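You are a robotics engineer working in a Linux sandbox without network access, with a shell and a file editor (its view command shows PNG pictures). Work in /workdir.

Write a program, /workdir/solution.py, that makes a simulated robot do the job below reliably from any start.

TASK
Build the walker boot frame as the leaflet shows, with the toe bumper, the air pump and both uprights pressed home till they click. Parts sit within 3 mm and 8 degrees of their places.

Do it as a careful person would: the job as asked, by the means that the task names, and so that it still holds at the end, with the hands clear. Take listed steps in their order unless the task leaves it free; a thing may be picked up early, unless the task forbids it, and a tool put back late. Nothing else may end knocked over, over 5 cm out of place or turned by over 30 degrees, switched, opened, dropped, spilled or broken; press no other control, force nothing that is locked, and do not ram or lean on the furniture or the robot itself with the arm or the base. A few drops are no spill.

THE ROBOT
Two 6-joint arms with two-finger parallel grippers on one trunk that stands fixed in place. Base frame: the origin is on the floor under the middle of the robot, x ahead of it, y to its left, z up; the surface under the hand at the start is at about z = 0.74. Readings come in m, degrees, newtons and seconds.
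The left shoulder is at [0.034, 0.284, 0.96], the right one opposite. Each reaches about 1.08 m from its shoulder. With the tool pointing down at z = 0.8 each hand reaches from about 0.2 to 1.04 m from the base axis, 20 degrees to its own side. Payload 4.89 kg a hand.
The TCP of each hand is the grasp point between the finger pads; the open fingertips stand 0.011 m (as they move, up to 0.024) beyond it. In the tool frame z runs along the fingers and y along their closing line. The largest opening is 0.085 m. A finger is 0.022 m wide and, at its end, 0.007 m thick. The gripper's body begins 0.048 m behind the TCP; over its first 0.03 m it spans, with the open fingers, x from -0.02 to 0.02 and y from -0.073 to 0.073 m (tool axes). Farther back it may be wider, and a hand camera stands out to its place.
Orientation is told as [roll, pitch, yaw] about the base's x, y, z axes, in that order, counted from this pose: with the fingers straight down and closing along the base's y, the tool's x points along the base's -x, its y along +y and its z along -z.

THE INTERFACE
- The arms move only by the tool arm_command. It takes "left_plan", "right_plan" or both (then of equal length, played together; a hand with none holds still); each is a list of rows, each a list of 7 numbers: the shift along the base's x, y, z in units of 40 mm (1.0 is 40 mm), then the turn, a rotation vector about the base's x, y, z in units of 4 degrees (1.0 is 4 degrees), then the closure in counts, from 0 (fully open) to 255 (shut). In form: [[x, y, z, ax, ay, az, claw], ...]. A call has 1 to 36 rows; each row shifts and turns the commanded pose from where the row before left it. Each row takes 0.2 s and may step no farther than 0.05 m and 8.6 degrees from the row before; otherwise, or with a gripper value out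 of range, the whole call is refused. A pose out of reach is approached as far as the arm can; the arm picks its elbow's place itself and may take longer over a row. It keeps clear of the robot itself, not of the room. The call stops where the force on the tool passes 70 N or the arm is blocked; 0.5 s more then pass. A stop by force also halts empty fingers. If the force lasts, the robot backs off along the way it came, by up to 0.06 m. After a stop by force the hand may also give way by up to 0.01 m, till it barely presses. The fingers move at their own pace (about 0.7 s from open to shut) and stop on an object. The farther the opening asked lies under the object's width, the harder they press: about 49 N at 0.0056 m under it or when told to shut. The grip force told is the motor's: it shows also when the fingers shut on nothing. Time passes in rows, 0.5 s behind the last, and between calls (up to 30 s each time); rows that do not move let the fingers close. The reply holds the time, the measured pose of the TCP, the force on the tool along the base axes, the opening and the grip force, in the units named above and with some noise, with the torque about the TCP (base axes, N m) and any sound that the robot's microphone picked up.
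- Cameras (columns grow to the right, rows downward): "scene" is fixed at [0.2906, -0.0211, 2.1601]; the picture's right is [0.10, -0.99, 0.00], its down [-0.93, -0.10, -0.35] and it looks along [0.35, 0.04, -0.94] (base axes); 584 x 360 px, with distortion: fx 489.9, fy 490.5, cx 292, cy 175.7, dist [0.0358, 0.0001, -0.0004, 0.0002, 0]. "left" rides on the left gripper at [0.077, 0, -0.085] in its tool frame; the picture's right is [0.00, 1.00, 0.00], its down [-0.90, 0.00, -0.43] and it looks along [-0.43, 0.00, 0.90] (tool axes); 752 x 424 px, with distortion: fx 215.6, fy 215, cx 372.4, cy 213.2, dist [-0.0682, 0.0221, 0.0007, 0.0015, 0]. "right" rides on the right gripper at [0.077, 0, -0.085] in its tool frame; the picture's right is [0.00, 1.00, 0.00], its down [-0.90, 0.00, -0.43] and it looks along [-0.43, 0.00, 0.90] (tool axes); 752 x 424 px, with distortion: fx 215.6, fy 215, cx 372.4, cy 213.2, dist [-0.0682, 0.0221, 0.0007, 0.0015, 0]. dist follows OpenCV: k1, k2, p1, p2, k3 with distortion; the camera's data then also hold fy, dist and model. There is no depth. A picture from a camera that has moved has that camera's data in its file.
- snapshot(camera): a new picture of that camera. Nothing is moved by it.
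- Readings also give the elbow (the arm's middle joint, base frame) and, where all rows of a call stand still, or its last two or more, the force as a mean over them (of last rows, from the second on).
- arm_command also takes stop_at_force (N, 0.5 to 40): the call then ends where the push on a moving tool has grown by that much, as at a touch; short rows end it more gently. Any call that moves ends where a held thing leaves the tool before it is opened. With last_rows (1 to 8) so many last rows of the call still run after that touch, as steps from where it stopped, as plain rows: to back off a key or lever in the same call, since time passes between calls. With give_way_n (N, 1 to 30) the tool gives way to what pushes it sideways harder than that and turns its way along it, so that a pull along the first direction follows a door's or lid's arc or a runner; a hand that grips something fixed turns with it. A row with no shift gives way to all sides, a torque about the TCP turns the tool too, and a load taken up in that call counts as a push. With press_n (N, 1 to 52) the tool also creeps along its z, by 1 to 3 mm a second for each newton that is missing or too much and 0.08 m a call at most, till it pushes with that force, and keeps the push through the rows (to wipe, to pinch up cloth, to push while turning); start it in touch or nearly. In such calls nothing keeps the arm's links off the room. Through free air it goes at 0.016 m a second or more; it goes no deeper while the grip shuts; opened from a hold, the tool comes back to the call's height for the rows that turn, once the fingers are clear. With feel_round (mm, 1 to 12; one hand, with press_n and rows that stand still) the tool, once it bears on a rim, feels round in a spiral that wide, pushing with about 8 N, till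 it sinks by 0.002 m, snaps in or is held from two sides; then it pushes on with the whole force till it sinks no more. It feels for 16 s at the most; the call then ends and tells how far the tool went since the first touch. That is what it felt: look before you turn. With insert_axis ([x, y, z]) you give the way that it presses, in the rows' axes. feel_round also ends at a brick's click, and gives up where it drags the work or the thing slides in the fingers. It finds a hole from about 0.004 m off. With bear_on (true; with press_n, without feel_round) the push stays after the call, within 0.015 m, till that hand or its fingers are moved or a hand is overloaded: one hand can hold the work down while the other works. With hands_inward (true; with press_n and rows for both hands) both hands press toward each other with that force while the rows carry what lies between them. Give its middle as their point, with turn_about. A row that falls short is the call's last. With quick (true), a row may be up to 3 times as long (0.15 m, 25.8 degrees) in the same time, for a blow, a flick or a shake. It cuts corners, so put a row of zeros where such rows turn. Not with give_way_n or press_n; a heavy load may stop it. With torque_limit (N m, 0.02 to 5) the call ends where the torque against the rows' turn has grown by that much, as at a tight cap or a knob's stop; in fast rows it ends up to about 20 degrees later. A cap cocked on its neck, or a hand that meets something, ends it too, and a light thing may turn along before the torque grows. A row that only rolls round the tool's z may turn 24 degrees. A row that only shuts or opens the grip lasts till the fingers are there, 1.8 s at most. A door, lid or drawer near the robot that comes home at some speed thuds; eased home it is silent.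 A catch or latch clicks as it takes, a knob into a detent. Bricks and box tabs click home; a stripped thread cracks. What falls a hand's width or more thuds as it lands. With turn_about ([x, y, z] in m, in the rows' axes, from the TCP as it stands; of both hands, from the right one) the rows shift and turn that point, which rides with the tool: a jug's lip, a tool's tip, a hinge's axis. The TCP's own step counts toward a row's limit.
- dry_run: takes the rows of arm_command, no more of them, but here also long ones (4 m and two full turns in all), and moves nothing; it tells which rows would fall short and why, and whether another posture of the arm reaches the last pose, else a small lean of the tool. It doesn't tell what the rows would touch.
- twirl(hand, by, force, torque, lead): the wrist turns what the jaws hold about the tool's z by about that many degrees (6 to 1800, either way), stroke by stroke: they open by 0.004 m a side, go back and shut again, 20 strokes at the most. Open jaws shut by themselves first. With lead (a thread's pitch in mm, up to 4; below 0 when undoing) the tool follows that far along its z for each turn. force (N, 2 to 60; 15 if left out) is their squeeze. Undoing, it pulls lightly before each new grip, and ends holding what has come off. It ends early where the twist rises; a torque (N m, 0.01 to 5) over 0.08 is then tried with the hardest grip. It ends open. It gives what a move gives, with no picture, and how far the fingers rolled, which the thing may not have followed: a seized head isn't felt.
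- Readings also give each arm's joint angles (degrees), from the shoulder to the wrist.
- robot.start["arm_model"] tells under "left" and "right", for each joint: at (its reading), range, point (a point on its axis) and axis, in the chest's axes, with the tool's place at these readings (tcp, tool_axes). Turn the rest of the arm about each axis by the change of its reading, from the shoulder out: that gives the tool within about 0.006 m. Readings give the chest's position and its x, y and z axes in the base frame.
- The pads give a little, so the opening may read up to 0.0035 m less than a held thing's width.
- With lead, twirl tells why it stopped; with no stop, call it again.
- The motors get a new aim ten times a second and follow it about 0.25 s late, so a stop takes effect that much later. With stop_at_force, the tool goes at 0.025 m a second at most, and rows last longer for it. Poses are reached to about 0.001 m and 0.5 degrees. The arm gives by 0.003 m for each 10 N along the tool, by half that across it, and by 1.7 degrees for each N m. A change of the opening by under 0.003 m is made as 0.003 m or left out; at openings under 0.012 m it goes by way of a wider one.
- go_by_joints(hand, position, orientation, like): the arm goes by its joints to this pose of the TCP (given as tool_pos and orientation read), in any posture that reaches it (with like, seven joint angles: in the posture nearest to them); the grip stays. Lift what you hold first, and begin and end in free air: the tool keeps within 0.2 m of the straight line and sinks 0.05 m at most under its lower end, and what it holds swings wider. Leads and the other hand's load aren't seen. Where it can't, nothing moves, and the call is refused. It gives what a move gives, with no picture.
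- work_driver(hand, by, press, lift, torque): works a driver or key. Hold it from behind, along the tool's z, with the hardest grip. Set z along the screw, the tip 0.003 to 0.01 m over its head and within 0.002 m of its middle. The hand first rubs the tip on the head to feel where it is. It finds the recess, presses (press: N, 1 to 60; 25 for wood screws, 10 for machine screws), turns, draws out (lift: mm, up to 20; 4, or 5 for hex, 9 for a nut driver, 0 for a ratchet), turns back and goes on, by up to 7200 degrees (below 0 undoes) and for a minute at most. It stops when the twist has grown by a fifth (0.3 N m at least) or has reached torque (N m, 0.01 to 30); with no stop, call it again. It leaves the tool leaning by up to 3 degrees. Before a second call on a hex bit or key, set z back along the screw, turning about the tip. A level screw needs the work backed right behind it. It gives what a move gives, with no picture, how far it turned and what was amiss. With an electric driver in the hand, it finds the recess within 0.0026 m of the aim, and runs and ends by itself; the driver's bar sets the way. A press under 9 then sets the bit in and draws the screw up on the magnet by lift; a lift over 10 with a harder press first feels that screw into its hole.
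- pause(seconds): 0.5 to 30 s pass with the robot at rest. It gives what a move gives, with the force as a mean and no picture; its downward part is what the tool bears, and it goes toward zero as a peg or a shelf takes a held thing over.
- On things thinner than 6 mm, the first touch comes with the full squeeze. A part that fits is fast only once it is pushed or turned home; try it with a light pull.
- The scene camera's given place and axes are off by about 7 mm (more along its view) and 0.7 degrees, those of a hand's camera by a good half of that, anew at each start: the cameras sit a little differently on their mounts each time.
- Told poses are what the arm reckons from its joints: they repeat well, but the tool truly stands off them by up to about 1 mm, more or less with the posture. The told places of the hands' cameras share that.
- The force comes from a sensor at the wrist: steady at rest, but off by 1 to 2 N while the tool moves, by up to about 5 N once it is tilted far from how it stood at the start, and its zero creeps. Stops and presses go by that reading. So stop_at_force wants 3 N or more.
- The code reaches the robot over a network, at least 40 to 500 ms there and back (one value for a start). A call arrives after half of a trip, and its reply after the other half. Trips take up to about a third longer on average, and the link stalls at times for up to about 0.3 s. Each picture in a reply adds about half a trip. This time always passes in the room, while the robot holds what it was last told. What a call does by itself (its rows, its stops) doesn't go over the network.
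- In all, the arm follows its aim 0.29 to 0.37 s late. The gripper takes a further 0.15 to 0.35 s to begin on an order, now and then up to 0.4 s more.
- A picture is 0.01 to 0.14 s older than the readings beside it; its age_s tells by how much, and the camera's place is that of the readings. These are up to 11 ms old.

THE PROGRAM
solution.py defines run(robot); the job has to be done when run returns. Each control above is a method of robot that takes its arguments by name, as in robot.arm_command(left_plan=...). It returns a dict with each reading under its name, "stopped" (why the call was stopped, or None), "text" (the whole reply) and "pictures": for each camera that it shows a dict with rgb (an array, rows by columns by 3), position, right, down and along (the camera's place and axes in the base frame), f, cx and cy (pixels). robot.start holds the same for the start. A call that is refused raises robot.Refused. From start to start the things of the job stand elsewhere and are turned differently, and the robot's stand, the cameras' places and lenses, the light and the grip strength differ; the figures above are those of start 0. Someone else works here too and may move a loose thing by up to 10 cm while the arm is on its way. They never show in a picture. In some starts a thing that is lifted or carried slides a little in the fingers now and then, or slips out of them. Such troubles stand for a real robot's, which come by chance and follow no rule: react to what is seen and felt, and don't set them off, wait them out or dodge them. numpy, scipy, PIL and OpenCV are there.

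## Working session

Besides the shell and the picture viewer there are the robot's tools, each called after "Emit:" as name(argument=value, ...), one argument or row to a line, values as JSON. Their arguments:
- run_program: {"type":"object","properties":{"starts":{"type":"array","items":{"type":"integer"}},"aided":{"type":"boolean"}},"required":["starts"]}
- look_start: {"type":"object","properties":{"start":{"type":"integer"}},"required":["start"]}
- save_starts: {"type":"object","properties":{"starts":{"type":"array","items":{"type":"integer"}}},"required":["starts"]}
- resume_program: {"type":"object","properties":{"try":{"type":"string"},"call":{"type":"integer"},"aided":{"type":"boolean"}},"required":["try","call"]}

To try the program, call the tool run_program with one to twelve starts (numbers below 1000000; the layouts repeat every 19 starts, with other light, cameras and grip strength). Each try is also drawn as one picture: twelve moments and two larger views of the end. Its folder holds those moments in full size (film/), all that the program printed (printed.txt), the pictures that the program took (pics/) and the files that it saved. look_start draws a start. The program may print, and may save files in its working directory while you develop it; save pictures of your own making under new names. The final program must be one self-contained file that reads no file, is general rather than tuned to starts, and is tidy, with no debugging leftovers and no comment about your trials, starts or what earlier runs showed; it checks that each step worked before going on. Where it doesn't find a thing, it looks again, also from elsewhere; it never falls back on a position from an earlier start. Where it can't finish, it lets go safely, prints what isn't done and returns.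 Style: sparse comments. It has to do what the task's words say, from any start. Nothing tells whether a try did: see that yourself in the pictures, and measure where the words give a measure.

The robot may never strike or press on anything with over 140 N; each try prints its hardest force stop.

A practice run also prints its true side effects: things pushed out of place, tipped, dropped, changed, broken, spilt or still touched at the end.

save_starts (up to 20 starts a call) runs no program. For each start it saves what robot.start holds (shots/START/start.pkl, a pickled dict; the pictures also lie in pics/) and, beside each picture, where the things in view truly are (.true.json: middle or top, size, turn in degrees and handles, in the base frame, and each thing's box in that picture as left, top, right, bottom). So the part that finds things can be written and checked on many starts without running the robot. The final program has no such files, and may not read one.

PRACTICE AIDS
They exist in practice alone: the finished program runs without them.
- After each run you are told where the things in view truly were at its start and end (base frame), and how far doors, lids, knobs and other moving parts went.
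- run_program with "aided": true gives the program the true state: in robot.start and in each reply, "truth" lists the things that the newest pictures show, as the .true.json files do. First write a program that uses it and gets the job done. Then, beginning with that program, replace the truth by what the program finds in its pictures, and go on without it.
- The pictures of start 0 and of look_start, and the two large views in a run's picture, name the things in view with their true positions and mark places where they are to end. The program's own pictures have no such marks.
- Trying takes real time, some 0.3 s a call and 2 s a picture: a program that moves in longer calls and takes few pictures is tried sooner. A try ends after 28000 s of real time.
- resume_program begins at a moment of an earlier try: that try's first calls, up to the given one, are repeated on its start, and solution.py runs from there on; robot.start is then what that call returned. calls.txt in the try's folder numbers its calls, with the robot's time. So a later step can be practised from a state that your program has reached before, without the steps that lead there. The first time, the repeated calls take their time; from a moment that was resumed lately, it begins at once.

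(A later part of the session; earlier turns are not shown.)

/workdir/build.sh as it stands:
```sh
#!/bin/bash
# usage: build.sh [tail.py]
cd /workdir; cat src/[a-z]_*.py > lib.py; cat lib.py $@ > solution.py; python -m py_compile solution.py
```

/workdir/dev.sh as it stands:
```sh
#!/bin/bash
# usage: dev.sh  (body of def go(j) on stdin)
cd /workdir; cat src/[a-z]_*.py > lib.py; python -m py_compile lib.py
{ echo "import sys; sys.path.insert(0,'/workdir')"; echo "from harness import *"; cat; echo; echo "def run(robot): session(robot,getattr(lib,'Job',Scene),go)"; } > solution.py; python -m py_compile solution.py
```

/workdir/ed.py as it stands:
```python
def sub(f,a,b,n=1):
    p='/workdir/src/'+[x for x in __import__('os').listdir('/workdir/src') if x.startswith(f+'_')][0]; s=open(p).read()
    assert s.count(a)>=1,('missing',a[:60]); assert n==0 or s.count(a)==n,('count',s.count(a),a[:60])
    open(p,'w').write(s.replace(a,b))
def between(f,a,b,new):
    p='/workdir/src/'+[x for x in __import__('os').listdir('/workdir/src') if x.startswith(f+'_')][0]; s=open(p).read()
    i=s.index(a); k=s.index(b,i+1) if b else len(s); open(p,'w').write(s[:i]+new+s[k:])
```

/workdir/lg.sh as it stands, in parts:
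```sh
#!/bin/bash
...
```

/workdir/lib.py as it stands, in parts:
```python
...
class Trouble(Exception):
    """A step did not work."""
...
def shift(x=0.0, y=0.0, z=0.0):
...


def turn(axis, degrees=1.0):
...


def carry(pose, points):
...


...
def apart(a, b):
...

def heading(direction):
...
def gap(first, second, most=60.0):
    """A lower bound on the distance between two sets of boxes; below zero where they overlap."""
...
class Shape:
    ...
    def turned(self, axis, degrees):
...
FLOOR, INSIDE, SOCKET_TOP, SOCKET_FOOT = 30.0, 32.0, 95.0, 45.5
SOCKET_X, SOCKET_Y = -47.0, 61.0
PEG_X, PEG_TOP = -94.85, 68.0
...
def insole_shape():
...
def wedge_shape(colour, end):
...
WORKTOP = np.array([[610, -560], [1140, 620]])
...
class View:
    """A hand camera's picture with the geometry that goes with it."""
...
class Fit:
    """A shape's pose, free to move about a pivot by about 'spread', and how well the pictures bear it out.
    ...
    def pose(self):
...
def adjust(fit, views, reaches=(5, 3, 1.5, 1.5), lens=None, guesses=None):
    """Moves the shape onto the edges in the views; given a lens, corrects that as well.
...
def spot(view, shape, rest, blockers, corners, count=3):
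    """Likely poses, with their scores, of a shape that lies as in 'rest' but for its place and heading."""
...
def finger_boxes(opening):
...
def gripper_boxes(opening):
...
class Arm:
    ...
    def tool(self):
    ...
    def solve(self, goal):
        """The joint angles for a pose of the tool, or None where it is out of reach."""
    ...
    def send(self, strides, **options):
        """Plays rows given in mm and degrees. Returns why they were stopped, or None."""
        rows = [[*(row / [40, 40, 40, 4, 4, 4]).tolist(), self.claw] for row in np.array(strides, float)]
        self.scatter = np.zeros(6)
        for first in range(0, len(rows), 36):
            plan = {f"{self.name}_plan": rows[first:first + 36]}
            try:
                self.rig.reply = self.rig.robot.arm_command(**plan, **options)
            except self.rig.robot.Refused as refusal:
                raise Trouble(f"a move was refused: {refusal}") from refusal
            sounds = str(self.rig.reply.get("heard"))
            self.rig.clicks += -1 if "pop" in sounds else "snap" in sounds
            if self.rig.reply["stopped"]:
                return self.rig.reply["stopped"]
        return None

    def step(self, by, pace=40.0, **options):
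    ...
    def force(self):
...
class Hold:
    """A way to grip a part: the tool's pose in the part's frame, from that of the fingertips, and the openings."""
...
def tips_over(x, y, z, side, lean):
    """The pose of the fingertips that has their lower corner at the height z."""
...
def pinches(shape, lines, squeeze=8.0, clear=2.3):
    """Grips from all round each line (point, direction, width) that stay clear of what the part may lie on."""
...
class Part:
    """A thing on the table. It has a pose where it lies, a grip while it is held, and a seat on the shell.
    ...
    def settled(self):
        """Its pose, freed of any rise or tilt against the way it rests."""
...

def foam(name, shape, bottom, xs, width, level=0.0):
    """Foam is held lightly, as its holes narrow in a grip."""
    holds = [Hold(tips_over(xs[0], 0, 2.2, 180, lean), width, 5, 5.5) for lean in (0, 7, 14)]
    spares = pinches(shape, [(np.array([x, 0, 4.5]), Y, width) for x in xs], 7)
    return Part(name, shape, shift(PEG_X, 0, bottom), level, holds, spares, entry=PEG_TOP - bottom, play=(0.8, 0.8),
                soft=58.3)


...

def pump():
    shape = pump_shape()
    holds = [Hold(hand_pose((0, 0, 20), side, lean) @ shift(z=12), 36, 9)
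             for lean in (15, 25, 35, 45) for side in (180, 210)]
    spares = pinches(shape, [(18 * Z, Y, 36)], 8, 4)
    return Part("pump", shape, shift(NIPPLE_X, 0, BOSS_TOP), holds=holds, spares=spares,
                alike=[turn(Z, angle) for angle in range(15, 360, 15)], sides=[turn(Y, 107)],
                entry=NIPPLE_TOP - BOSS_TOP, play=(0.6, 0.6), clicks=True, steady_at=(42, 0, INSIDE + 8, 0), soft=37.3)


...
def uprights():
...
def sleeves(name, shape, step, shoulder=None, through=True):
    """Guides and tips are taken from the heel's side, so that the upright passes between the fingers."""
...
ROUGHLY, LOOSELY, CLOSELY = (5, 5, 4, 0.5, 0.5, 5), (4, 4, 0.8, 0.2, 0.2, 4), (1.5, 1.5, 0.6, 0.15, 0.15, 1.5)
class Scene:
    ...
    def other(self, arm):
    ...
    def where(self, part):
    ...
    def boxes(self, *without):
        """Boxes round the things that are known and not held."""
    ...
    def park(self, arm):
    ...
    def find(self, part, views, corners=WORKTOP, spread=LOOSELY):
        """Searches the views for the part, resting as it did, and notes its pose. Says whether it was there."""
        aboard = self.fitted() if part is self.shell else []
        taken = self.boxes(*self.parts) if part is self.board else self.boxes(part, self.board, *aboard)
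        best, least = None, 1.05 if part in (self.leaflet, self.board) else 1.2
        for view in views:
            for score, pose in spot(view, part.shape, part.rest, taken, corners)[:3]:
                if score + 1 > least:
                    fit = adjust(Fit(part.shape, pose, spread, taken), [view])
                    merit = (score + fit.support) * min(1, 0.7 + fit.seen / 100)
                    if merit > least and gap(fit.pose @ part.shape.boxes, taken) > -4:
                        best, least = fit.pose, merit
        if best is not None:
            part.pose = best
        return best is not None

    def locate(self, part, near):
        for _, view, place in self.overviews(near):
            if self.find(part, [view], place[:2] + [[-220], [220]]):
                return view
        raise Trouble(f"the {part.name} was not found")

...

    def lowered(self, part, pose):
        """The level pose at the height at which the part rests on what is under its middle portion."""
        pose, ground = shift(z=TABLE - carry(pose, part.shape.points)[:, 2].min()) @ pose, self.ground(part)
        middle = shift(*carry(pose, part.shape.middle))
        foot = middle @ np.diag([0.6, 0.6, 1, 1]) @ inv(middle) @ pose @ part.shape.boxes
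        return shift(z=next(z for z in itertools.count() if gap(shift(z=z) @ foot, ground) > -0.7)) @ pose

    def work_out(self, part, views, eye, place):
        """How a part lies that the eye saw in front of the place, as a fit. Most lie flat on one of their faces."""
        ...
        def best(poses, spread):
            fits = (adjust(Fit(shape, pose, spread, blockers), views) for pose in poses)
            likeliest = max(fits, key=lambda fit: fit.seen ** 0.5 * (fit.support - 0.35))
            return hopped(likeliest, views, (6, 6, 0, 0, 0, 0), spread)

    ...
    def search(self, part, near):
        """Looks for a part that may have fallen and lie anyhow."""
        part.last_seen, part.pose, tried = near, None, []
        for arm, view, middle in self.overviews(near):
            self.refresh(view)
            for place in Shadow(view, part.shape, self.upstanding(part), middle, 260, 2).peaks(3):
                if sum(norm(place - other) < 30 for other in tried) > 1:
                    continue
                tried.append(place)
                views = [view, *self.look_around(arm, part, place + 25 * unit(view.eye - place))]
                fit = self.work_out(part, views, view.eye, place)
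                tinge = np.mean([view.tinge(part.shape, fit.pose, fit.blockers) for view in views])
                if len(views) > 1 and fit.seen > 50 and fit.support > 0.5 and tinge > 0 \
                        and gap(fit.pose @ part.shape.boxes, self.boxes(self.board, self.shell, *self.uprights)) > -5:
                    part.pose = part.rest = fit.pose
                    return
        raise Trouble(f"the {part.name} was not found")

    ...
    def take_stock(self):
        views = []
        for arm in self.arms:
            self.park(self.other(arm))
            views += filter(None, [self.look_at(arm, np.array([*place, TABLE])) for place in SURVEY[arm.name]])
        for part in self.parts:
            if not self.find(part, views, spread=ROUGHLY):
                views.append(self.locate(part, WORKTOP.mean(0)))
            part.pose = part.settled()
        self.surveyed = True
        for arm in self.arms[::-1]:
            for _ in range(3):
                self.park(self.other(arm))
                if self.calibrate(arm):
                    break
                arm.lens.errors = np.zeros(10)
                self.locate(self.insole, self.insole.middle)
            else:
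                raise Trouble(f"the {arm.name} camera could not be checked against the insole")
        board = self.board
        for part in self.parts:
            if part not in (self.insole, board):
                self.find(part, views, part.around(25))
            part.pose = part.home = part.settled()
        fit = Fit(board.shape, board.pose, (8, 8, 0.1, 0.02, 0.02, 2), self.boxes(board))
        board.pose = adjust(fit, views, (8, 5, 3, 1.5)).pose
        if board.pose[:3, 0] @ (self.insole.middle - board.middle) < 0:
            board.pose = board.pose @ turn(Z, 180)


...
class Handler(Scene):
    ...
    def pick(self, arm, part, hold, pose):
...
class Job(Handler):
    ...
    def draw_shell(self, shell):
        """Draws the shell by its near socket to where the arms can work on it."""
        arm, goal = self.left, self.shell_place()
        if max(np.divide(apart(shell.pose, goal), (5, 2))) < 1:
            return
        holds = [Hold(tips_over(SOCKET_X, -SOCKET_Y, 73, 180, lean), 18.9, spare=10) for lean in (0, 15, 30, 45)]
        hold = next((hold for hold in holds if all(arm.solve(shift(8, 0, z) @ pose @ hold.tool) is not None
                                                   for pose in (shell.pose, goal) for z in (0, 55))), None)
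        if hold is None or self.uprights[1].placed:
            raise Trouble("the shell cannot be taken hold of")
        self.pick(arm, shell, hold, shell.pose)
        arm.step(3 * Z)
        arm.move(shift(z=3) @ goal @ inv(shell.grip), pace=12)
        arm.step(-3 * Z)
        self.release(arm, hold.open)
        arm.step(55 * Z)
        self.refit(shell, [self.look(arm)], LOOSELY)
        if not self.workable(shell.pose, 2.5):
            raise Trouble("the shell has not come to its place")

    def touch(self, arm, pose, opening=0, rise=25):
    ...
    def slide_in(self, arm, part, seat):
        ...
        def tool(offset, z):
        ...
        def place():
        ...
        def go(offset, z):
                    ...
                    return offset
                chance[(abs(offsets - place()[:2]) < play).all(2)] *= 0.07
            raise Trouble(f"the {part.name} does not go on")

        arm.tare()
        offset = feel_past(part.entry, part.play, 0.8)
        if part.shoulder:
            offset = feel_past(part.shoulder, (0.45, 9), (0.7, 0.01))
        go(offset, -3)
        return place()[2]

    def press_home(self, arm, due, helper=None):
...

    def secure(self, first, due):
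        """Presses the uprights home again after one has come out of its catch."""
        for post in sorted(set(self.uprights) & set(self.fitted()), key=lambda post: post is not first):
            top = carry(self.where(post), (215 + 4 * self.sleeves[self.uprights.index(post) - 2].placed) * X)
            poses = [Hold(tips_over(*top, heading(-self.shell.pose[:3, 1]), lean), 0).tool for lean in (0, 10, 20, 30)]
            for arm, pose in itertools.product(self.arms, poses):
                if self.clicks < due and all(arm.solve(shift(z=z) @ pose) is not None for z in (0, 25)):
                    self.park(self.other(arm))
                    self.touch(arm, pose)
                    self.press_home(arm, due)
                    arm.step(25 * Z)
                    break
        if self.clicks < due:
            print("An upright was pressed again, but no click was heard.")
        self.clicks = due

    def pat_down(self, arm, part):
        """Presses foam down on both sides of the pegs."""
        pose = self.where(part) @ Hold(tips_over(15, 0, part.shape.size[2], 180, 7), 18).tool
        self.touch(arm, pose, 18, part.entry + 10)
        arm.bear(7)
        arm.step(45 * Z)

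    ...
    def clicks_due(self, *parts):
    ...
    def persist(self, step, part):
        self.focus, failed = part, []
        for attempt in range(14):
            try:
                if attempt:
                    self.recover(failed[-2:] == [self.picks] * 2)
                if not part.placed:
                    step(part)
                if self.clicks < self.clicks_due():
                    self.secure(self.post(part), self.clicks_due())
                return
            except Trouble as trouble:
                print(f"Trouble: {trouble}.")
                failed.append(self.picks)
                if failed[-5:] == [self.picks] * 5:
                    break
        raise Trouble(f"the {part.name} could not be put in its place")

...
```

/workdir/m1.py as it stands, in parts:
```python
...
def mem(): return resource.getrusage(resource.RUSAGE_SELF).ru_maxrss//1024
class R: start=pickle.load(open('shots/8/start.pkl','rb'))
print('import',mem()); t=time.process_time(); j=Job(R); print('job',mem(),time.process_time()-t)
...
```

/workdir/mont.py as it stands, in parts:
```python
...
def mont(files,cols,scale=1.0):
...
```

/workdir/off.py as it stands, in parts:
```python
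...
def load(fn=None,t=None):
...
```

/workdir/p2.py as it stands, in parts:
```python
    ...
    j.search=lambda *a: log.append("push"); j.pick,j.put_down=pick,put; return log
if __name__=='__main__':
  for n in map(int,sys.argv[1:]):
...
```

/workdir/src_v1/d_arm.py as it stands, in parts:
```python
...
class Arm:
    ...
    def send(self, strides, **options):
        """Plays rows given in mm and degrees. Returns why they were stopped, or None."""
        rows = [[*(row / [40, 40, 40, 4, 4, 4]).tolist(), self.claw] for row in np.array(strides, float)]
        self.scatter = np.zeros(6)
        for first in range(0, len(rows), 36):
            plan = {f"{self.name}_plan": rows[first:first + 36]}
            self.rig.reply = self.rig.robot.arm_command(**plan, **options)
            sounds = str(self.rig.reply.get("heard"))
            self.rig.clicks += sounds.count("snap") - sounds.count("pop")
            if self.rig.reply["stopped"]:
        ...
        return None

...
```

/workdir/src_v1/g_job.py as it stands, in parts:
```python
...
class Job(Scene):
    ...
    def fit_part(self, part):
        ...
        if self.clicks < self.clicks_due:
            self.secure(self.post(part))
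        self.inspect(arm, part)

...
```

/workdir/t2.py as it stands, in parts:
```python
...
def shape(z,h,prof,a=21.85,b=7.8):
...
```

View /workdir/v/a.png

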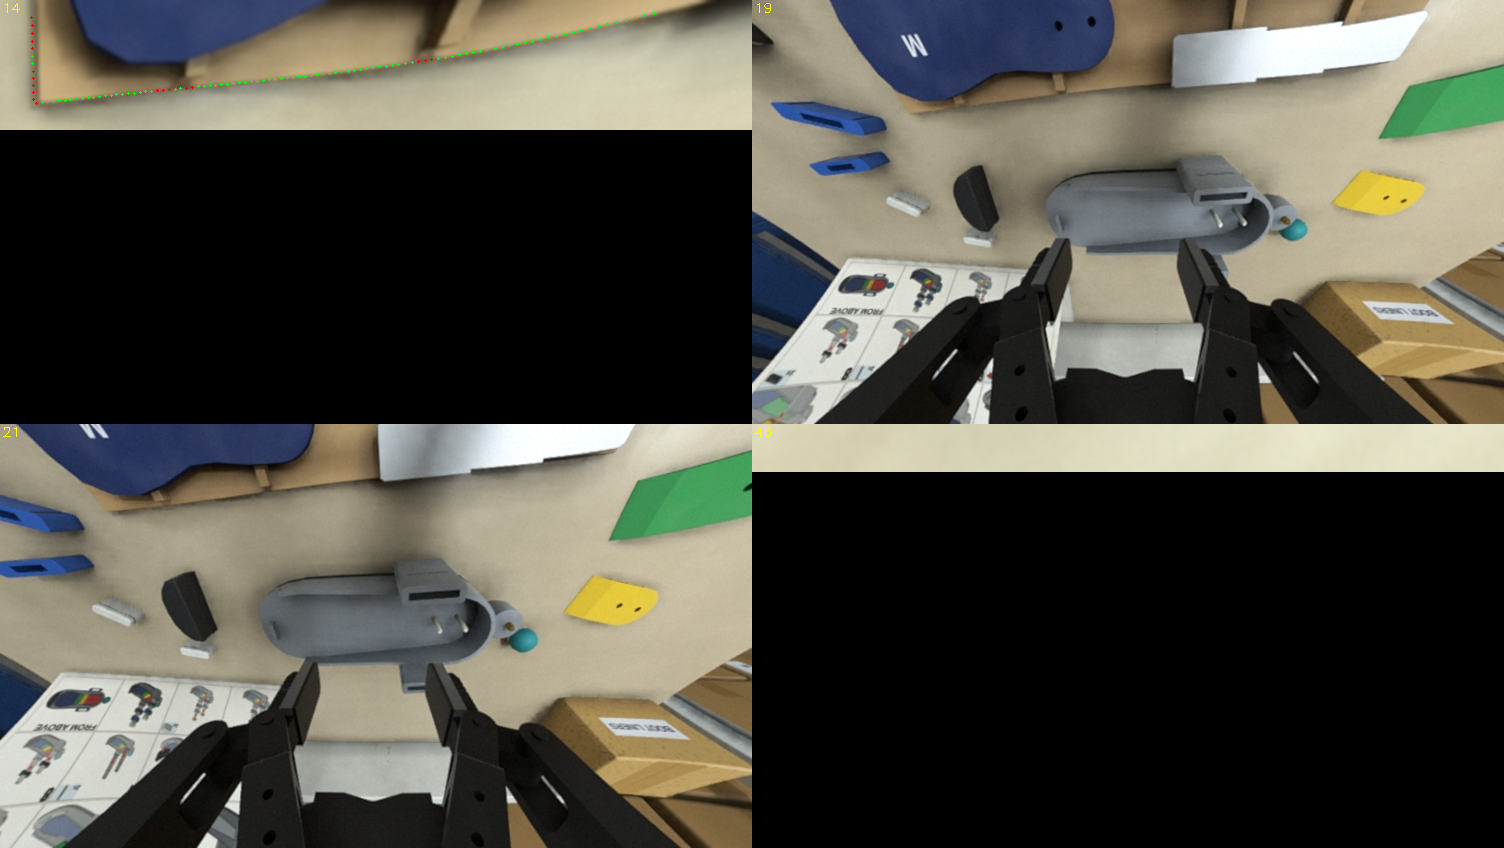

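```bash
cd /workdir && export OMP_NUM_THREADS=1 && cat > m2.py <<'E'
"""m2.py run-dir: replay of the first search; prints the tips' candidates"""
import sys,glob,json,pickle,time,numpy as np,cv2,lib,fv
from lib import *
np.set_printoptions(precision=1,suppress=True)
def survey(d,ns=(3,5,7,9,12,14,16)):
    class R: start=pickle.load(open('shots/8/start.pkl','rb'))
    j=Job(R); views=[]
    for a in j.arms: a.lens.tints=[]
    files=[f for f in sorted(glob.glob(d+'/pics/*_*.png'),key=lambda f:int(f.split('/')[-1].split('_')[0])) if '/000' not in f][:7]
    for f in files:
        p=json.load(open(f[:-4]+'.json')); p['rgb']=cv2.imread(f)[...,::-1].copy()
        views.append(View(p,(j.left if 'left' in f else j.right).lens,finger_boxes(85)))
    return j,views
if __name__=='__main__':
    j,views=survey(sys.argv[1])
    for p in j.parts:
        if 'tip' in p.name:
            taken=j.boxes(p,j.board)
            for i,v in enumerate(views):
                for s,P in spot(v,p.shape,p.rest,taken,WORKTOP)[:3]:
                    fit=adjust(Fit(p.shape,P,ROUGHLY,taken),[v]); print(' ',i,P[:3,3],'score%.2f sup%.2f n%d merit%.2f gap%.0f'%(s,fit.support,fit.seen,(s+fit.support)*min(1,.7+fit.seen/100),gap(fit.pose@p.shape.boxes,taken)))
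        ok=j.find(p,views,spread=ROUGHLY)
        if ok: p.pose=p.settled()
        if 'tip' in p.name or 'leaf' in p.name or 'bump' in p.name: print(p.name,ok and p.pose[:3,3])
    from mont import mont
    cv2.imwrite('v/a.png',mont([views[i].picture['rgb'][...,::-1].copy() for i in (4,5)],2))
E
python m2.py runs/042_start1041
```

```text
leaflet [1077.2 -273.8  740. ]
bumper [ 911.  -187.3  740. ]
  0 [649.6 466.9 740. ] score0.32 sup0.30 n45 merit0.62 gap1
  0 [648.4 462.1 740. ] score0.31 sup0.35 n51 merit0.67 gap2
  0 [610.  560.5 740. ] score0.23 sup0.68 n20 merit0.81 gap55
  1 [1085.2 -111.2  740. ] score0.29 sup0.10 n68 merit0.39 gap-18
  1 [1082.8 -111.2  740. ] score0.29 sup0.28 n79 merit0.57 gap-9
  1 [898.  -77.6 740. ] score0.26 sup0.50 n27 merit0.74 gap-10
  2 [ 920.8 -300.2  740. ] score0.59 sup0.65 n88 merit1.23 gap41
  2 [ 991.6 -215.   740. ] score0.51 sup0.56 n79 merit1.07 gap29
  2 [ 991.6 -215.   740. ] score0.51 sup0.56 n79 merit1.07 gap29
  3 [612.4 513.3 740. ] score0.28 sup0.32 n49 merit0.60 gap46
  3 [610.   -0.3 740. ] score0.26 sup0.29 n61 merit0.55 gap46
  3 [610.   -0.3 740. ] score0.26 sup0.29 n61 merit0.55 gap46
  4 [ 919.6 -300.8  740. ] score0.71 sup0.43 n87 merit1.14 gap45
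  4 [ 985.6 -216.8  740. ] score0.57 sup0.45 n87 merit1.01 gap28
  4 [ 985.6 -216.8  740. ] score0.57 sup0.45 n87 merit1.01 gap28
  5 [ 925.6 -298.4  740. ] score0.85 sup0.58 n79 merit1.43 gap51
  5 [ 925.6 -298.4  740. ] score0.85 sup0.58 n79 merit1.43 gap51
  5 [ 991.6 -214.4  740. ] score0.65 sup0.33 n80 merit0.98 gap34
  6 [1076.8 -103.6  740. ] score0.39 sup0.39 n62 merit0.78 gap-5
  6 [ 984.4 -208.   740. ] score0.30 sup0.63 n26 merit0.89 gap21
  6 [ 919.6 -292.   740. ] score0.28 sup0.58 n50 merit0.85 gap40
far tip [ 931.9 -300.6  740. ]
  0 [649.6 466.9 740. ] score0.32 sup0.30 n45 merit0.62 gap1
  0 [648.4 462.1 740. ] score0.31 sup0.35 n51 merit0.67 gap2
  0 [610.  560.5 740. ] score0.23 sup0.68 n20 merit0.81 gap55
  1 [1085.2 -111.2  740. ] score0.29 sup0.10 n68 merit0.39 gap-18
  1 [1082.8 -111.2  740. ] score0.29 sup0.28 n79 merit0.57 gap-9
  1 [898.  -77.6 740. ] score0.26 sup0.50 n27 merit0.74 gap-10
  2 [ 991.6 -215.   740. ] score0.51 sup0.56 n79 merit1.07 gap29
  2 [ 991.6 -215.   740. ] score0.51 sup0.56 n79 merit1.07 gap29
  2 [1084. -179.  740.] score0.21 sup0.26 n37 merit0.47 gap-21
  3 [612.4 513.3 740. ] score0.28 sup0.32 n49 merit0.60 gap46
  3 [610.   -0.3 740. ] score0.26 sup0.29 n61 merit0.55 gap46
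  3 [610.   -0.3 740. ] score0.26 sup0.29 n61 merit0.55 gap46
  4 [ 985.6 -216.8  740. ] score0.57 sup0.45 n87 merit1.01 gap28
  4 [ 985.6 -216.8  740. ] score0.57 sup0.45 n87 merit1.01 gap28
  4 [ 918.4 -300.8  740. ] score0.46 sup0.34 n72 merit0.79 gap-10
  5 [ 991.6 -214.4  740. ] score0.65 sup0.33 n80 merit0.98 gap34
  5 [ 991.6 -214.4  740. ] score0.65 sup0.34 n80 merit1.00 gap34
  5 [1081.6 -170.   740. ] score0.29 sup0.35 n58 merit0.64 gap-16
  6 [1076.8 -103.6  740. ] score0.39 sup0.39 n62 merit0.78 gap-5
  6 [ 984.4 -208.   740. ] score0.30 sup0.63 n26 merit0.89 gap21
  6 [ 931.6 -306.4  740. ] score0.28 sup0.26 n23 merit0.50 gap-11
near tip False
```

View /workdir/v/a.png

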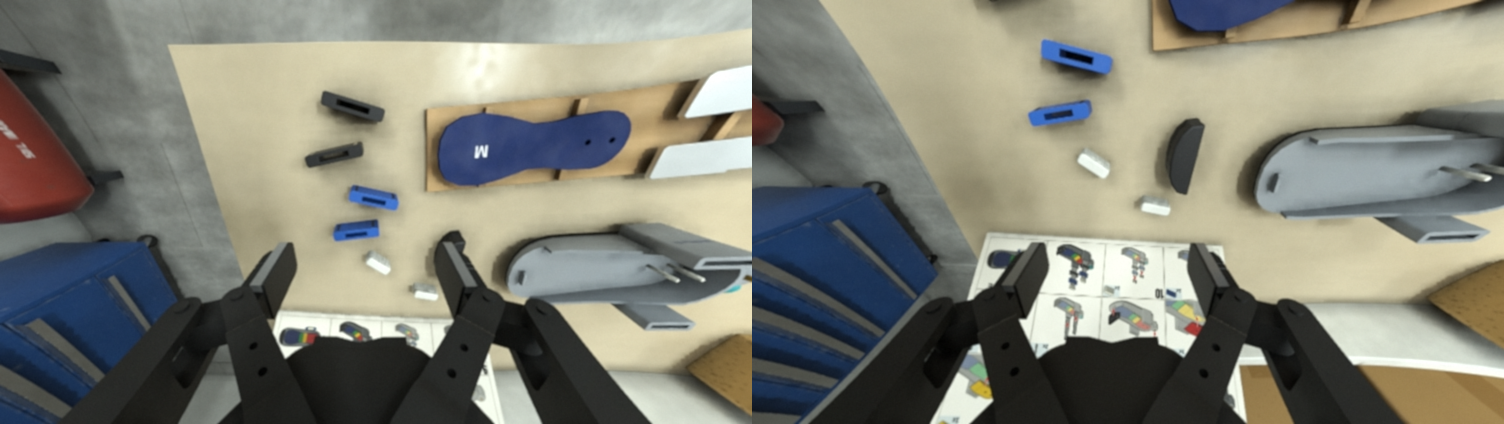

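```bash
cd /workdir && export OMP_NUM_THREADS=1 && python - <<'E'
from ed import *
between('f','        best, least = None, 1.05','    def locate(','''        sightings = []
        for view in views:
            for score, pose in spot(view, part.shape, part.rest, taken, corners)[:3]:
                fit = adjust(Fit(part.shape, pose, spread, taken), [view])
                merit = (score + fit.support) * min(1, 0.7 + fit.seen / 100)
                if merit > 0.88 and gap(fit.pose @ part.shape.boxes, taken) > -4:
                    sightings.append((merit, fit.pose, view))
        best, least = None, 1.15 if part in (self.leaflet, self.board) else 1.3
        for merit, pose, _ in sightings:
            merit += 0.1 * len({view for _, other, view in sightings if apart(pose, other)[0] < 20})
            if merit > least:
                best, least = pose, merit
        if best is not None:
            part.pose = best
        return best is not None

''')
sub('d','''self.rig.clicks += -1 if "pop" in sounds else "snap" in sounds''','''self.rig.clicks += sounds.count("snap") - sounds.count("pop")''')
between('h','    def secure(','    def pat_down(','''    def press_upright(self, post):
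        """Presses on an upright's top until a click is heard. Any sideways push would undo that."""
        top = carry(self.where(post), (215 + 4 * self.sleeves[self.uprights.index(post) - 2].placed) * X)
        poses = [Hold(tips_over(*top, heading(-self.shell.pose[:3, 1]), lean), 0).tool for lean in (0, 10, 20, 30)]
        for pose, arm in itertools.product(poses, self.arms):
            if all(arm.solve(shift(z=z) @ pose) is not None for z in (0, 30)):
                self.park(self.other(arm))
                self.touch(arm, pose)
                before = self.clicks
                for _ in range(10):
                    if self.clicks <= before and arm.force[2] < 42:
                        arm.step(-4 * Z)
                arm.step((25 + 0.6 * arm.force[2]) * Z, 8)
                return

    def secure(self, suspect):
        """Presses the uprights home again for as long as one is out of its catch."""
        posts = sorted((post for post in self.uprights if post.placed), key=lambda post: post is not suspect)
        for post in posts[:1] + posts * 2:
            if self.clicks < self.clicks_due():
                self.press_upright(post)
        if self.clicks < self.clicks_due():
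            print("A part has come out of its catch, and no click was heard when it was pressed again.")
        self.clicks = self.clicks_due()

''')
sub('h','''                if self.clicks < self.clicks_due():
                    self.secure(self.post(part), self.clicks_due())
''','''                self.secure(self.post(part))
''')
sub('h','''        go(offset, -3)
        return place()[2]
''','''        for _ in range(3 if part in self.sleeves else 1):
            if place()[2] > 3 or part not in self.sleeves:
                go(offset, -3)
        return place()[2]
''')
E
python - <<'E'
import off
from lib import *
j=off.load('runs/042_start1038/crash.pkl'); sh=j.shell; print(sh.pose[:3,3],heading(sh.pose[:3,0]))
goal=shift(895,80,740)@turn(Z,-78)
for a in j.arms:
  for side in (180,0):
    for lean in (-45,-30,-15,0,15,30,45,55):
        h=Hold(tips_over(SOCKET_X,-SOCKET_Y,73,side,lean),18.9,spare=10)
        print(a.name,side,lean,''.join('y' if a.solve(shift(x,0,z)@P@h.tool) is not None else '-' for P in (sh.pose,goal) for x in (0,8) for z in (0,55)),end=' | ')
    print()
E
```

```text
[1009.5  107.8  740.4] -93.89307665069238
left 180 -45 -------- | left 180 -30 ----y--- | left 180 -15 ----yyyy | left 180 0 ----yyyy | left 180 15 ----yyyy | left 180 30 y---yyyy | left 180 45 yyy-yyyy | left 180 55 yyy-yyyy | 
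left 0 -45 yyy-yyyy | left 0 -30 y---yyyy | left 0 -15 ----yyyy | left 0 0 ----yyyy | left 0 15 ----yyyy | left 0 30 ----y--- | left 0 45 -------- | left 0 55 -------- | 
right 180 -45 ----yyyy | right 180 -30 ----yyyy | right 180 -15 ----y--- | right 180 0 -------- | right 180 15 -------- | right 180 30 -------- | right 180 45 -------- | right 180 55 -------- | 
right 0 -45 -------- | right 0 -30 -------- | right 0 -15 -------- | right 0 0 -------- | right 0 15 ----y--- | right 0 30 ----yyyy | right 0 45 ----yyyy | right 0 55 ----yyyy | 
```

```bash
cd /workdir && export OMP_NUM_THREADS=1 && ./build.sh && python - <<'E'
import off
from lib import *
j=off.load('runs/042_start1038/crash.pkl'); a=j.left
goal=shift(895,80,740)@turn(Z,-78)
H={f'{s}/{l}':Hold(tips_over(SOCKET_X,-SOCKET_Y,64,s,l),58,spare=8) for s,l in ((-90,15),(-90,30),(-90,45),(90,-15),(90,-30),(90,-45))}
H['flat45']=Hold(tips_over(SOCKET_X,-SOCKET_Y,73,180,45),18.9,spare=10)
for k,h in H.items():
    ok=lambda P: all(a.solve(shift(8,0,z)@P@h.tool) is not None for z in (0,55))
    print(k,'goal',ok(goal),'gap to shell %.1f'%gap(h.tool@gripper_boxes(h.open),j.shell.shape.boxes),[max([x for x in range(900,1100,10) if ok(shift(x,y,740)@turn(Z,yaw))],default=0) for y in (-40,60,170) for yaw in (-103,-76)], a.solve(goal@h.tool))
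E
for d in runs/03[2-9]* runs/042*; do grep -E "truth AT boot shell|checkpoint" $d/log.txt 2>/dev/null | awk -v d=$d '/checkpoint/{c=$3} /truth/{gsub(/\[/,"",$5); if(x&&(($5-x)^2+($6-y)^2)>400&&c!="stock") print d,"after",c,x,y,"->",$5,$6; x=$5;y=$6}'; done
```

```text
-90/15 goal True gap to shell 6.8 [980, 970, 1020, 1020, 1050, 1060] [ 14.6  49.5  71.2 134.1  96.7  25.8]
-90/30 goal True gap to shell 8.5 [1050, 1030, 1090, 1080, 1090, 1090] [ 16.9  48.3  81.6 156.7 104.   25.6]
-90/45 goal True gap to shell 8.5 [1090, 1060, 1090, 1090, 1090, 1090] [ 19.2  51.2  87.6 179.3 111.5  23.2]
90/-15 goal True gap to shell 6.8 [0, 970, 0, 1020, 1050, 1060] [  14.6   49.5   71.2  134.1   96.7 -154.2]
90/-30 goal True gap to shell 8.5 [0, 1030, 0, 1080, 1090, 1090] [  16.9   48.3   81.6  156.7  104.  -154.4]
90/-45 goal True gap to shell 8.5 [0, 1060, 0, 1090, 0, 1090] [  19.2   51.2   87.6  179.3  111.5 -156.8]
flat45 goal True gap to shell 10.5 [940, 1040, 950, 1070, 960, 1080] [ -0.9  49.2  79.9 140.   46.1 -74.5]
runs/042_start1040 after shell 895.0 81.0 -> 953.0 128.0
runs/042_start1040 after shell 953.0 128.0 -> 905.0 112.0
```

```bash
cd /workdir && export OMP_NUM_THREADS=1 && grep -h "fit\[take_stock\] board" runs/042*/log.txt | sed 's/v\[[^]]*\]//' | cut -c1-120; python - <<'E'
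from ed import *
between('h','''        holds = [Hold(tips_over(SOCKET_X, -SOCKET_Y, 73''','''        self.pick(arm, shell''','''        holds = [Hold(tips_over(SOCKET_X, -SOCKET_Y, 73, 180, lean), 18.9, spare=10) for lean in (0, 15)]
        holds += [Hold(tips_over(SOCKET_X, -SOCKET_Y, 64, -90, lean), 58, spare=8) for lean in (30, 45)]
        for hold in holds:
            path = [shift(z=z) @ pose @ hold.tool for pose in (shell.pose, goal) for z in (0, 55)]
            if all(arm.solve(shift(8) @ tool) is not None for tool in path) \\
                    and all(gap(tool @ gripper_boxes(hold.open), self.boxes(shell)) > 3 for tool in path[:2]):
                break
        else:
            raise Trouble("the shell cannot be taken hold of")
''')
between('e','def foam(','def pump(','''def foam(name, shape, bottom, widths, **details):
    """Foam is held lightly, as its holes narrow in a grip. 'widths' tells where it can be gripped, the best first."""
    x, width = widths[0]
    holds = [Hold(tips_over(x, 0, 2.2, 180, lean), width, 5, 5.5) for lean in (0, 7, 14)]
    spares = pinches(shape, [(np.array([x, 0, 4.5]), Y, width) for x, width in widths], 7)
    return Part(name, shape, shift(PEG_X, 0, bottom), holds=holds, spares=spares, entry=PEG_TOP - bottom,
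                play=(0.8, 0.8), soft=58.3, **details)


def insole():
    shape = insole_shape()
    return foam("insole", shape, INSIDE, [(97, 58.7), (82, 59), (66, 63)], level=18, alike=[shape.turned(X, 180)])


def wedges():
    kinds = [("green", 119.1, [88, 50]), ("yellow", 92.2, [50, 30]), ("red", 66.1, [26])]
    return [foam(f"{colour} wedge", wedge_shape(colour, end), INSIDE + 8 + 9 * k, [(x, 58) for x in xs])
            for k, (colour, end, xs) in enumerate(kinds)]


''')
sub('f','''            likeliest = max(fits, key=lambda fit: fit.seen ** 0.5 * (fit.support - 0.35))
''','''            likeliest = max(fits, key=lambda fit: fit.seen ** 0.5 * (fit.support - 0.35 + 0.015 * fit.pose[2, 2]))
''')
sub('f','''        fit = Fit(board.shape, board.pose, (8, 8, 0.1, 0.02, 0.02, 2), self.boxes(board))
        board.pose = adjust(fit, views, (8, 5, 3, 1.5)).pose
''','''        self.measure_board(views)
''')
sub('f','''    def lowered(self''','''    def measure_board(self, views):
        board = self.board
        fit = Fit(board.shape, board.pose, (8, 8, 0.1, 0.02, 0.02, 2), self.boxes(board))
        if adjust(fit, views, (8, 5, 3, 1.5)).support > 0.4:
            board.pose = fit.pose

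    def lowered(self''')
sub('f','''                fit = self.work_out(part, views, view.eye, place)
''','''                self.measure_board(views)
                fit = self.work_out(part, views, view.eye, place)
''')
E
{ cat drop2.txt; echo "SEED=1; P=.6; LAST='insole'; N=lambda p: 0"; } | sed 's/    if not j.surveyed:/    if not j.surveyed: j.take_stock()\n    if 1:/; s/        j.take_stock(); j.persist/        j.persist/' | ./dev.sh
```

```text
   fit[take_stock] board  sup0.56 n1063 tinge0.81 d[-2.29 11.19 -0.33 0.01 0.00 -0.08 0.00] [718.3 18.4 739.7][0.0 -0.0 
   fit[take_stock] board  sup0.54 n1131 tinge0.74 d[1.65 -1.30 -0.34 -0.00 0.00 0.26 -0.00] [714.7 29.7 739.7][0.0 0.0 9
   fit[take_stock] board  sup0.51 n1095 tinge0.59 d[-2.16 7.16 -0.06 0.04 0.00 -0.09 -0.00] [709.5 25.8 739.9][0.0 -0.0 
   fit[take_stock] board  sup0.64 n1151 tinge0.71 d[-3.66 -2.09 0.16 -0.02 -0.01 0.15 -0.00] [729.5 64.0 740.2][-0.0 0.0
   fit[take_stock] board  sup0.61 n1169 tinge0.73 d[0.80 8.05 -0.23 0.02 0.00 -0.36 0.00] [719.5 37.3 739.8][0.0 -0.0 89
   fit[take_stock] board  sup0.39 n1076 tinge0.65 d[1.50 -4.67 -0.27 -0.03 -0.00 -0.14 -0.00] [711.6 62.6 739.7][0.0 0.0
   fit[take_stock] board  sup0.58 n1209 tinge0.00 d[3.57 5.55 -0.08 0.01 0.00 0.46 -0.00] [719.7 28.5 739.9][0.0 -0.0 95
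   fit[take_stock] board  sup0.68 n1264 tinge0.70 d[3.01 1.28 -0.03 -0.00 0.00 0.12 -0.00] [738.5 17.8 740.0][0.0 0.0 89
   fit[take_stock] board  sup0.51 n1152 tinge0.70 d[-1.90 2.87 -0.18 -0.03 -0.00 0.04 0.00] [719.7 46.4 739.8][0.0 0.0 9
   fit[take_stock] board  sup0.57 n1275 tinge0.70 d[-0.00 7.03 -0.17 -0.02 0.00 0.65 -0.00] [729.0 41.7 739.8][0.0 0.0 8
```

Emit:
resume_program(
  try="042_start1038",
  call=44,
  aided=true,
)

```text
start 1038: the program ran to its end; ended at 159 s after 23 calls; force stops 0; side effects: none; picture: runs/044_start1038/film.png
truly, at the start (base frame, m): boot shell middle [0.937, 0.058, 0.787], turned -95.0 degrees; foam insole middle [0.719, -0.097, 0.762], turned -90.0 degrees; green heel wedge middle [0.788, 0.461, 0.744], turned -98.0 degrees; yellow heel wedge middle [0.896, 0.475, 0.744], turned -87.0 degrees; red heel wedge middle [0.682, 0.438, 0.744], turned -71.0 degrees; wide strap guide middle [0.706, -0.288, 0.754], turned -105.0 degrees; narrow strap guide middle [0.813, -0.238, 0.754], turned -97.0 degrees; upright tip middle [0.998, -0.167, 0.752], turned -115.0 degrees; wide strap guide middle [0.767, -0.292, 0.754], turned -86.0 degrees; narrow strap guide middle [0.863, -0.285, 0.754], turned -98.0 degrees; upright tip middle [0.962, -0.34, 0.752], turned -83.0 degrees; toe bumper middle [0.845, -0.147, 0.758], turned -87.0 degrees; air pump middle [0.905, 0.326, 0.757], turned -96.0 degrees; boot upright middle [0.683, 0.184, 0.761], turned 0.0 degrees; boot upright middle [0.759, 0.184, 0.761], turned 0.0 degrees; boot parts board middle [0.72, 0.036, 0.749], turned -90.0 degrees
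truly, at the end (base frame, m): boot shell middle [0.886, 0.077, 0.788], turned -78.0 degrees; foam insole middle [0.719, -0.097, 0.762], turned -90.0 degrees; green heel wedge middle [0.788, 0.461, 0.744], turned -98.0 degrees; yellow heel wedge middle [0.896, 0.475, 0.744], turned -87.0 degrees; red heel wedge middle [0.682, 0.438, 0.744], turned -71.0 degrees; wide strap guide middle [0.706, -0.288, 0.754], turned -105.0 degrees; narrow strap guide middle [0.813, -0.238, 0.754], turned -97.0 degrees; upright tip middle [0.998, -0.167, 0.752], turned -115.0 degrees; wide strap guide middle [0.767, -0.292, 0.754], turned -86.0 degrees; narrow strap guide middle [0.863, -0.285, 0.754], turned -98.0 degrees; upright tip middle [0.962, -0.34, 0.752], turned -83.0 degrees; toe bumper middle [0.845, -0.147, 0.758], turned -87.0 degrees; air pump middle [0.905, 0.326, 0.757], turned -96.0 degrees; boot upright middle [0.683, 0.184, 0.761], turned 0.0 degrees; boot upright middle [0.759, 0.184, 0.761], turned 0.0 degrees; boot parts board middle [0.72, 0.036, 0.749], turned -90.0 degrees
nt(part.seat[1, 3] < 0)]
                             ~~~~~~~~~^^^^^^
TypeError: 'NoneType' object is not subscriptable
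```

```bash
cd /workdir && W=170 ./lg.sh runs/044_start1038 | tail -32 | grep -v '^ *File\|^ *[~^]'; python fv.py 044_start1038 500 3 57 59 66
```

```text
 find shell v[55] [1014.2 102.5 731.9][-0.7 -0.4 -93.6]
>> shell_place 
<< shell_place [895.0 80.0 740.0][0 0.0 -78.0]
>> pick left shell [-47.0 -70.8 86.4][180.0 30.0 -90.0] 
#56 t142.9 L n4 [79.3 84.2 -75.9][-1 -19 -3] c33 -> [946.7 155.1 868.6] F[-2.2 0.8 -0.1] w74.8 g0.1 
 fit[refit] shell v[57] sup0.64 n462 tinge0.98 d[4.31 0.35 -5.73 -0.34 0.45 -0.07 0] [1018.7 102.9 734.3][-0.4 -0.4 -93.7]
#58 t145.3 L n1 [4.5 0.2 -30.2][0 -1 0] c33 sf5 -> [951.4 155.3 838.5] F[-2.2 0.4 -0.7] w74.8 g0.1 
 fit[refit] shell v[57, 59] sup0.30 n748 tinge1.00 d[0.24 0.53 -2.92 0.32 1.35 0.72 0] [1018.2 104.0 737.1][-1.4 0.2 -93.0]
#60 t147.4 L n1 [-0.1 -0.1 -16.9] c33 sf5 -> [951.2 155.2 821.1] F[-1.9 0.4 -0.4] w74.8 g0.0 
#61 t150.1 L n3 [0 0.0 0] c105 -> [951.4 156.0 824.8] F[-3.9 1.7 4.4] w58.0 g42.5 
#62 t151.1 L n1 [0 0.0 3.0] c105 -> [951.3 155.7 824.8] F[-0.3 1.9 0.4] w58.0 g42.0 
#63 t154.3 L n12 [-135.6 -44.3 4.2][0 -0 16] c105 -> [815.4 110.7 829.2] F[-1.8 0.6 -5.0] w58.0 g42.7 
#64 t155.3 L n1 [0 0.0 -3.0] c105 -> [814.9 110.2 825.8] F[-2.0 0.3 -4.8] w58.0 g42.6 
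#65 t157.1 L n3 [0 0.0 0] c33 -> [815.8 110.4 826.1] F[-2.3 0.4 -0.3] w74.5 g0.0 
#66 t158.3 L n2 [0 0.0 55.0] c33 -> [815.5 110.5 880.9] F[-1.7 0.8 -0.8] w74.5 g0.1 
 truth AT boot shell [886.0 77.0 788.0] -78/0
 fit[refit] shell v[67] sup0.40 n491 tinge0.92 d[-0.85 -2.01 -2.40 -0.70 2.09 -0.58 0] [891.4 75.9 737.6][-2.2 -0.3 -78.8]
Traceback (most recent call last):
TypeError: 'NoneType' object is not subscriptable
cpu 3.4785898919999996Traceback (most recent call last):
  File "/workdir/fv.py", line 34, in <module>
    else: im=cv2.imread(files[n]); im=cv2.resize(im,None,fx=int(sys.argv[2])/752,fy=int(sys.argv[2])/752,interpolation=cv2.INTER_AREA)
                        ~~~~~^^^
KeyError: 66
```

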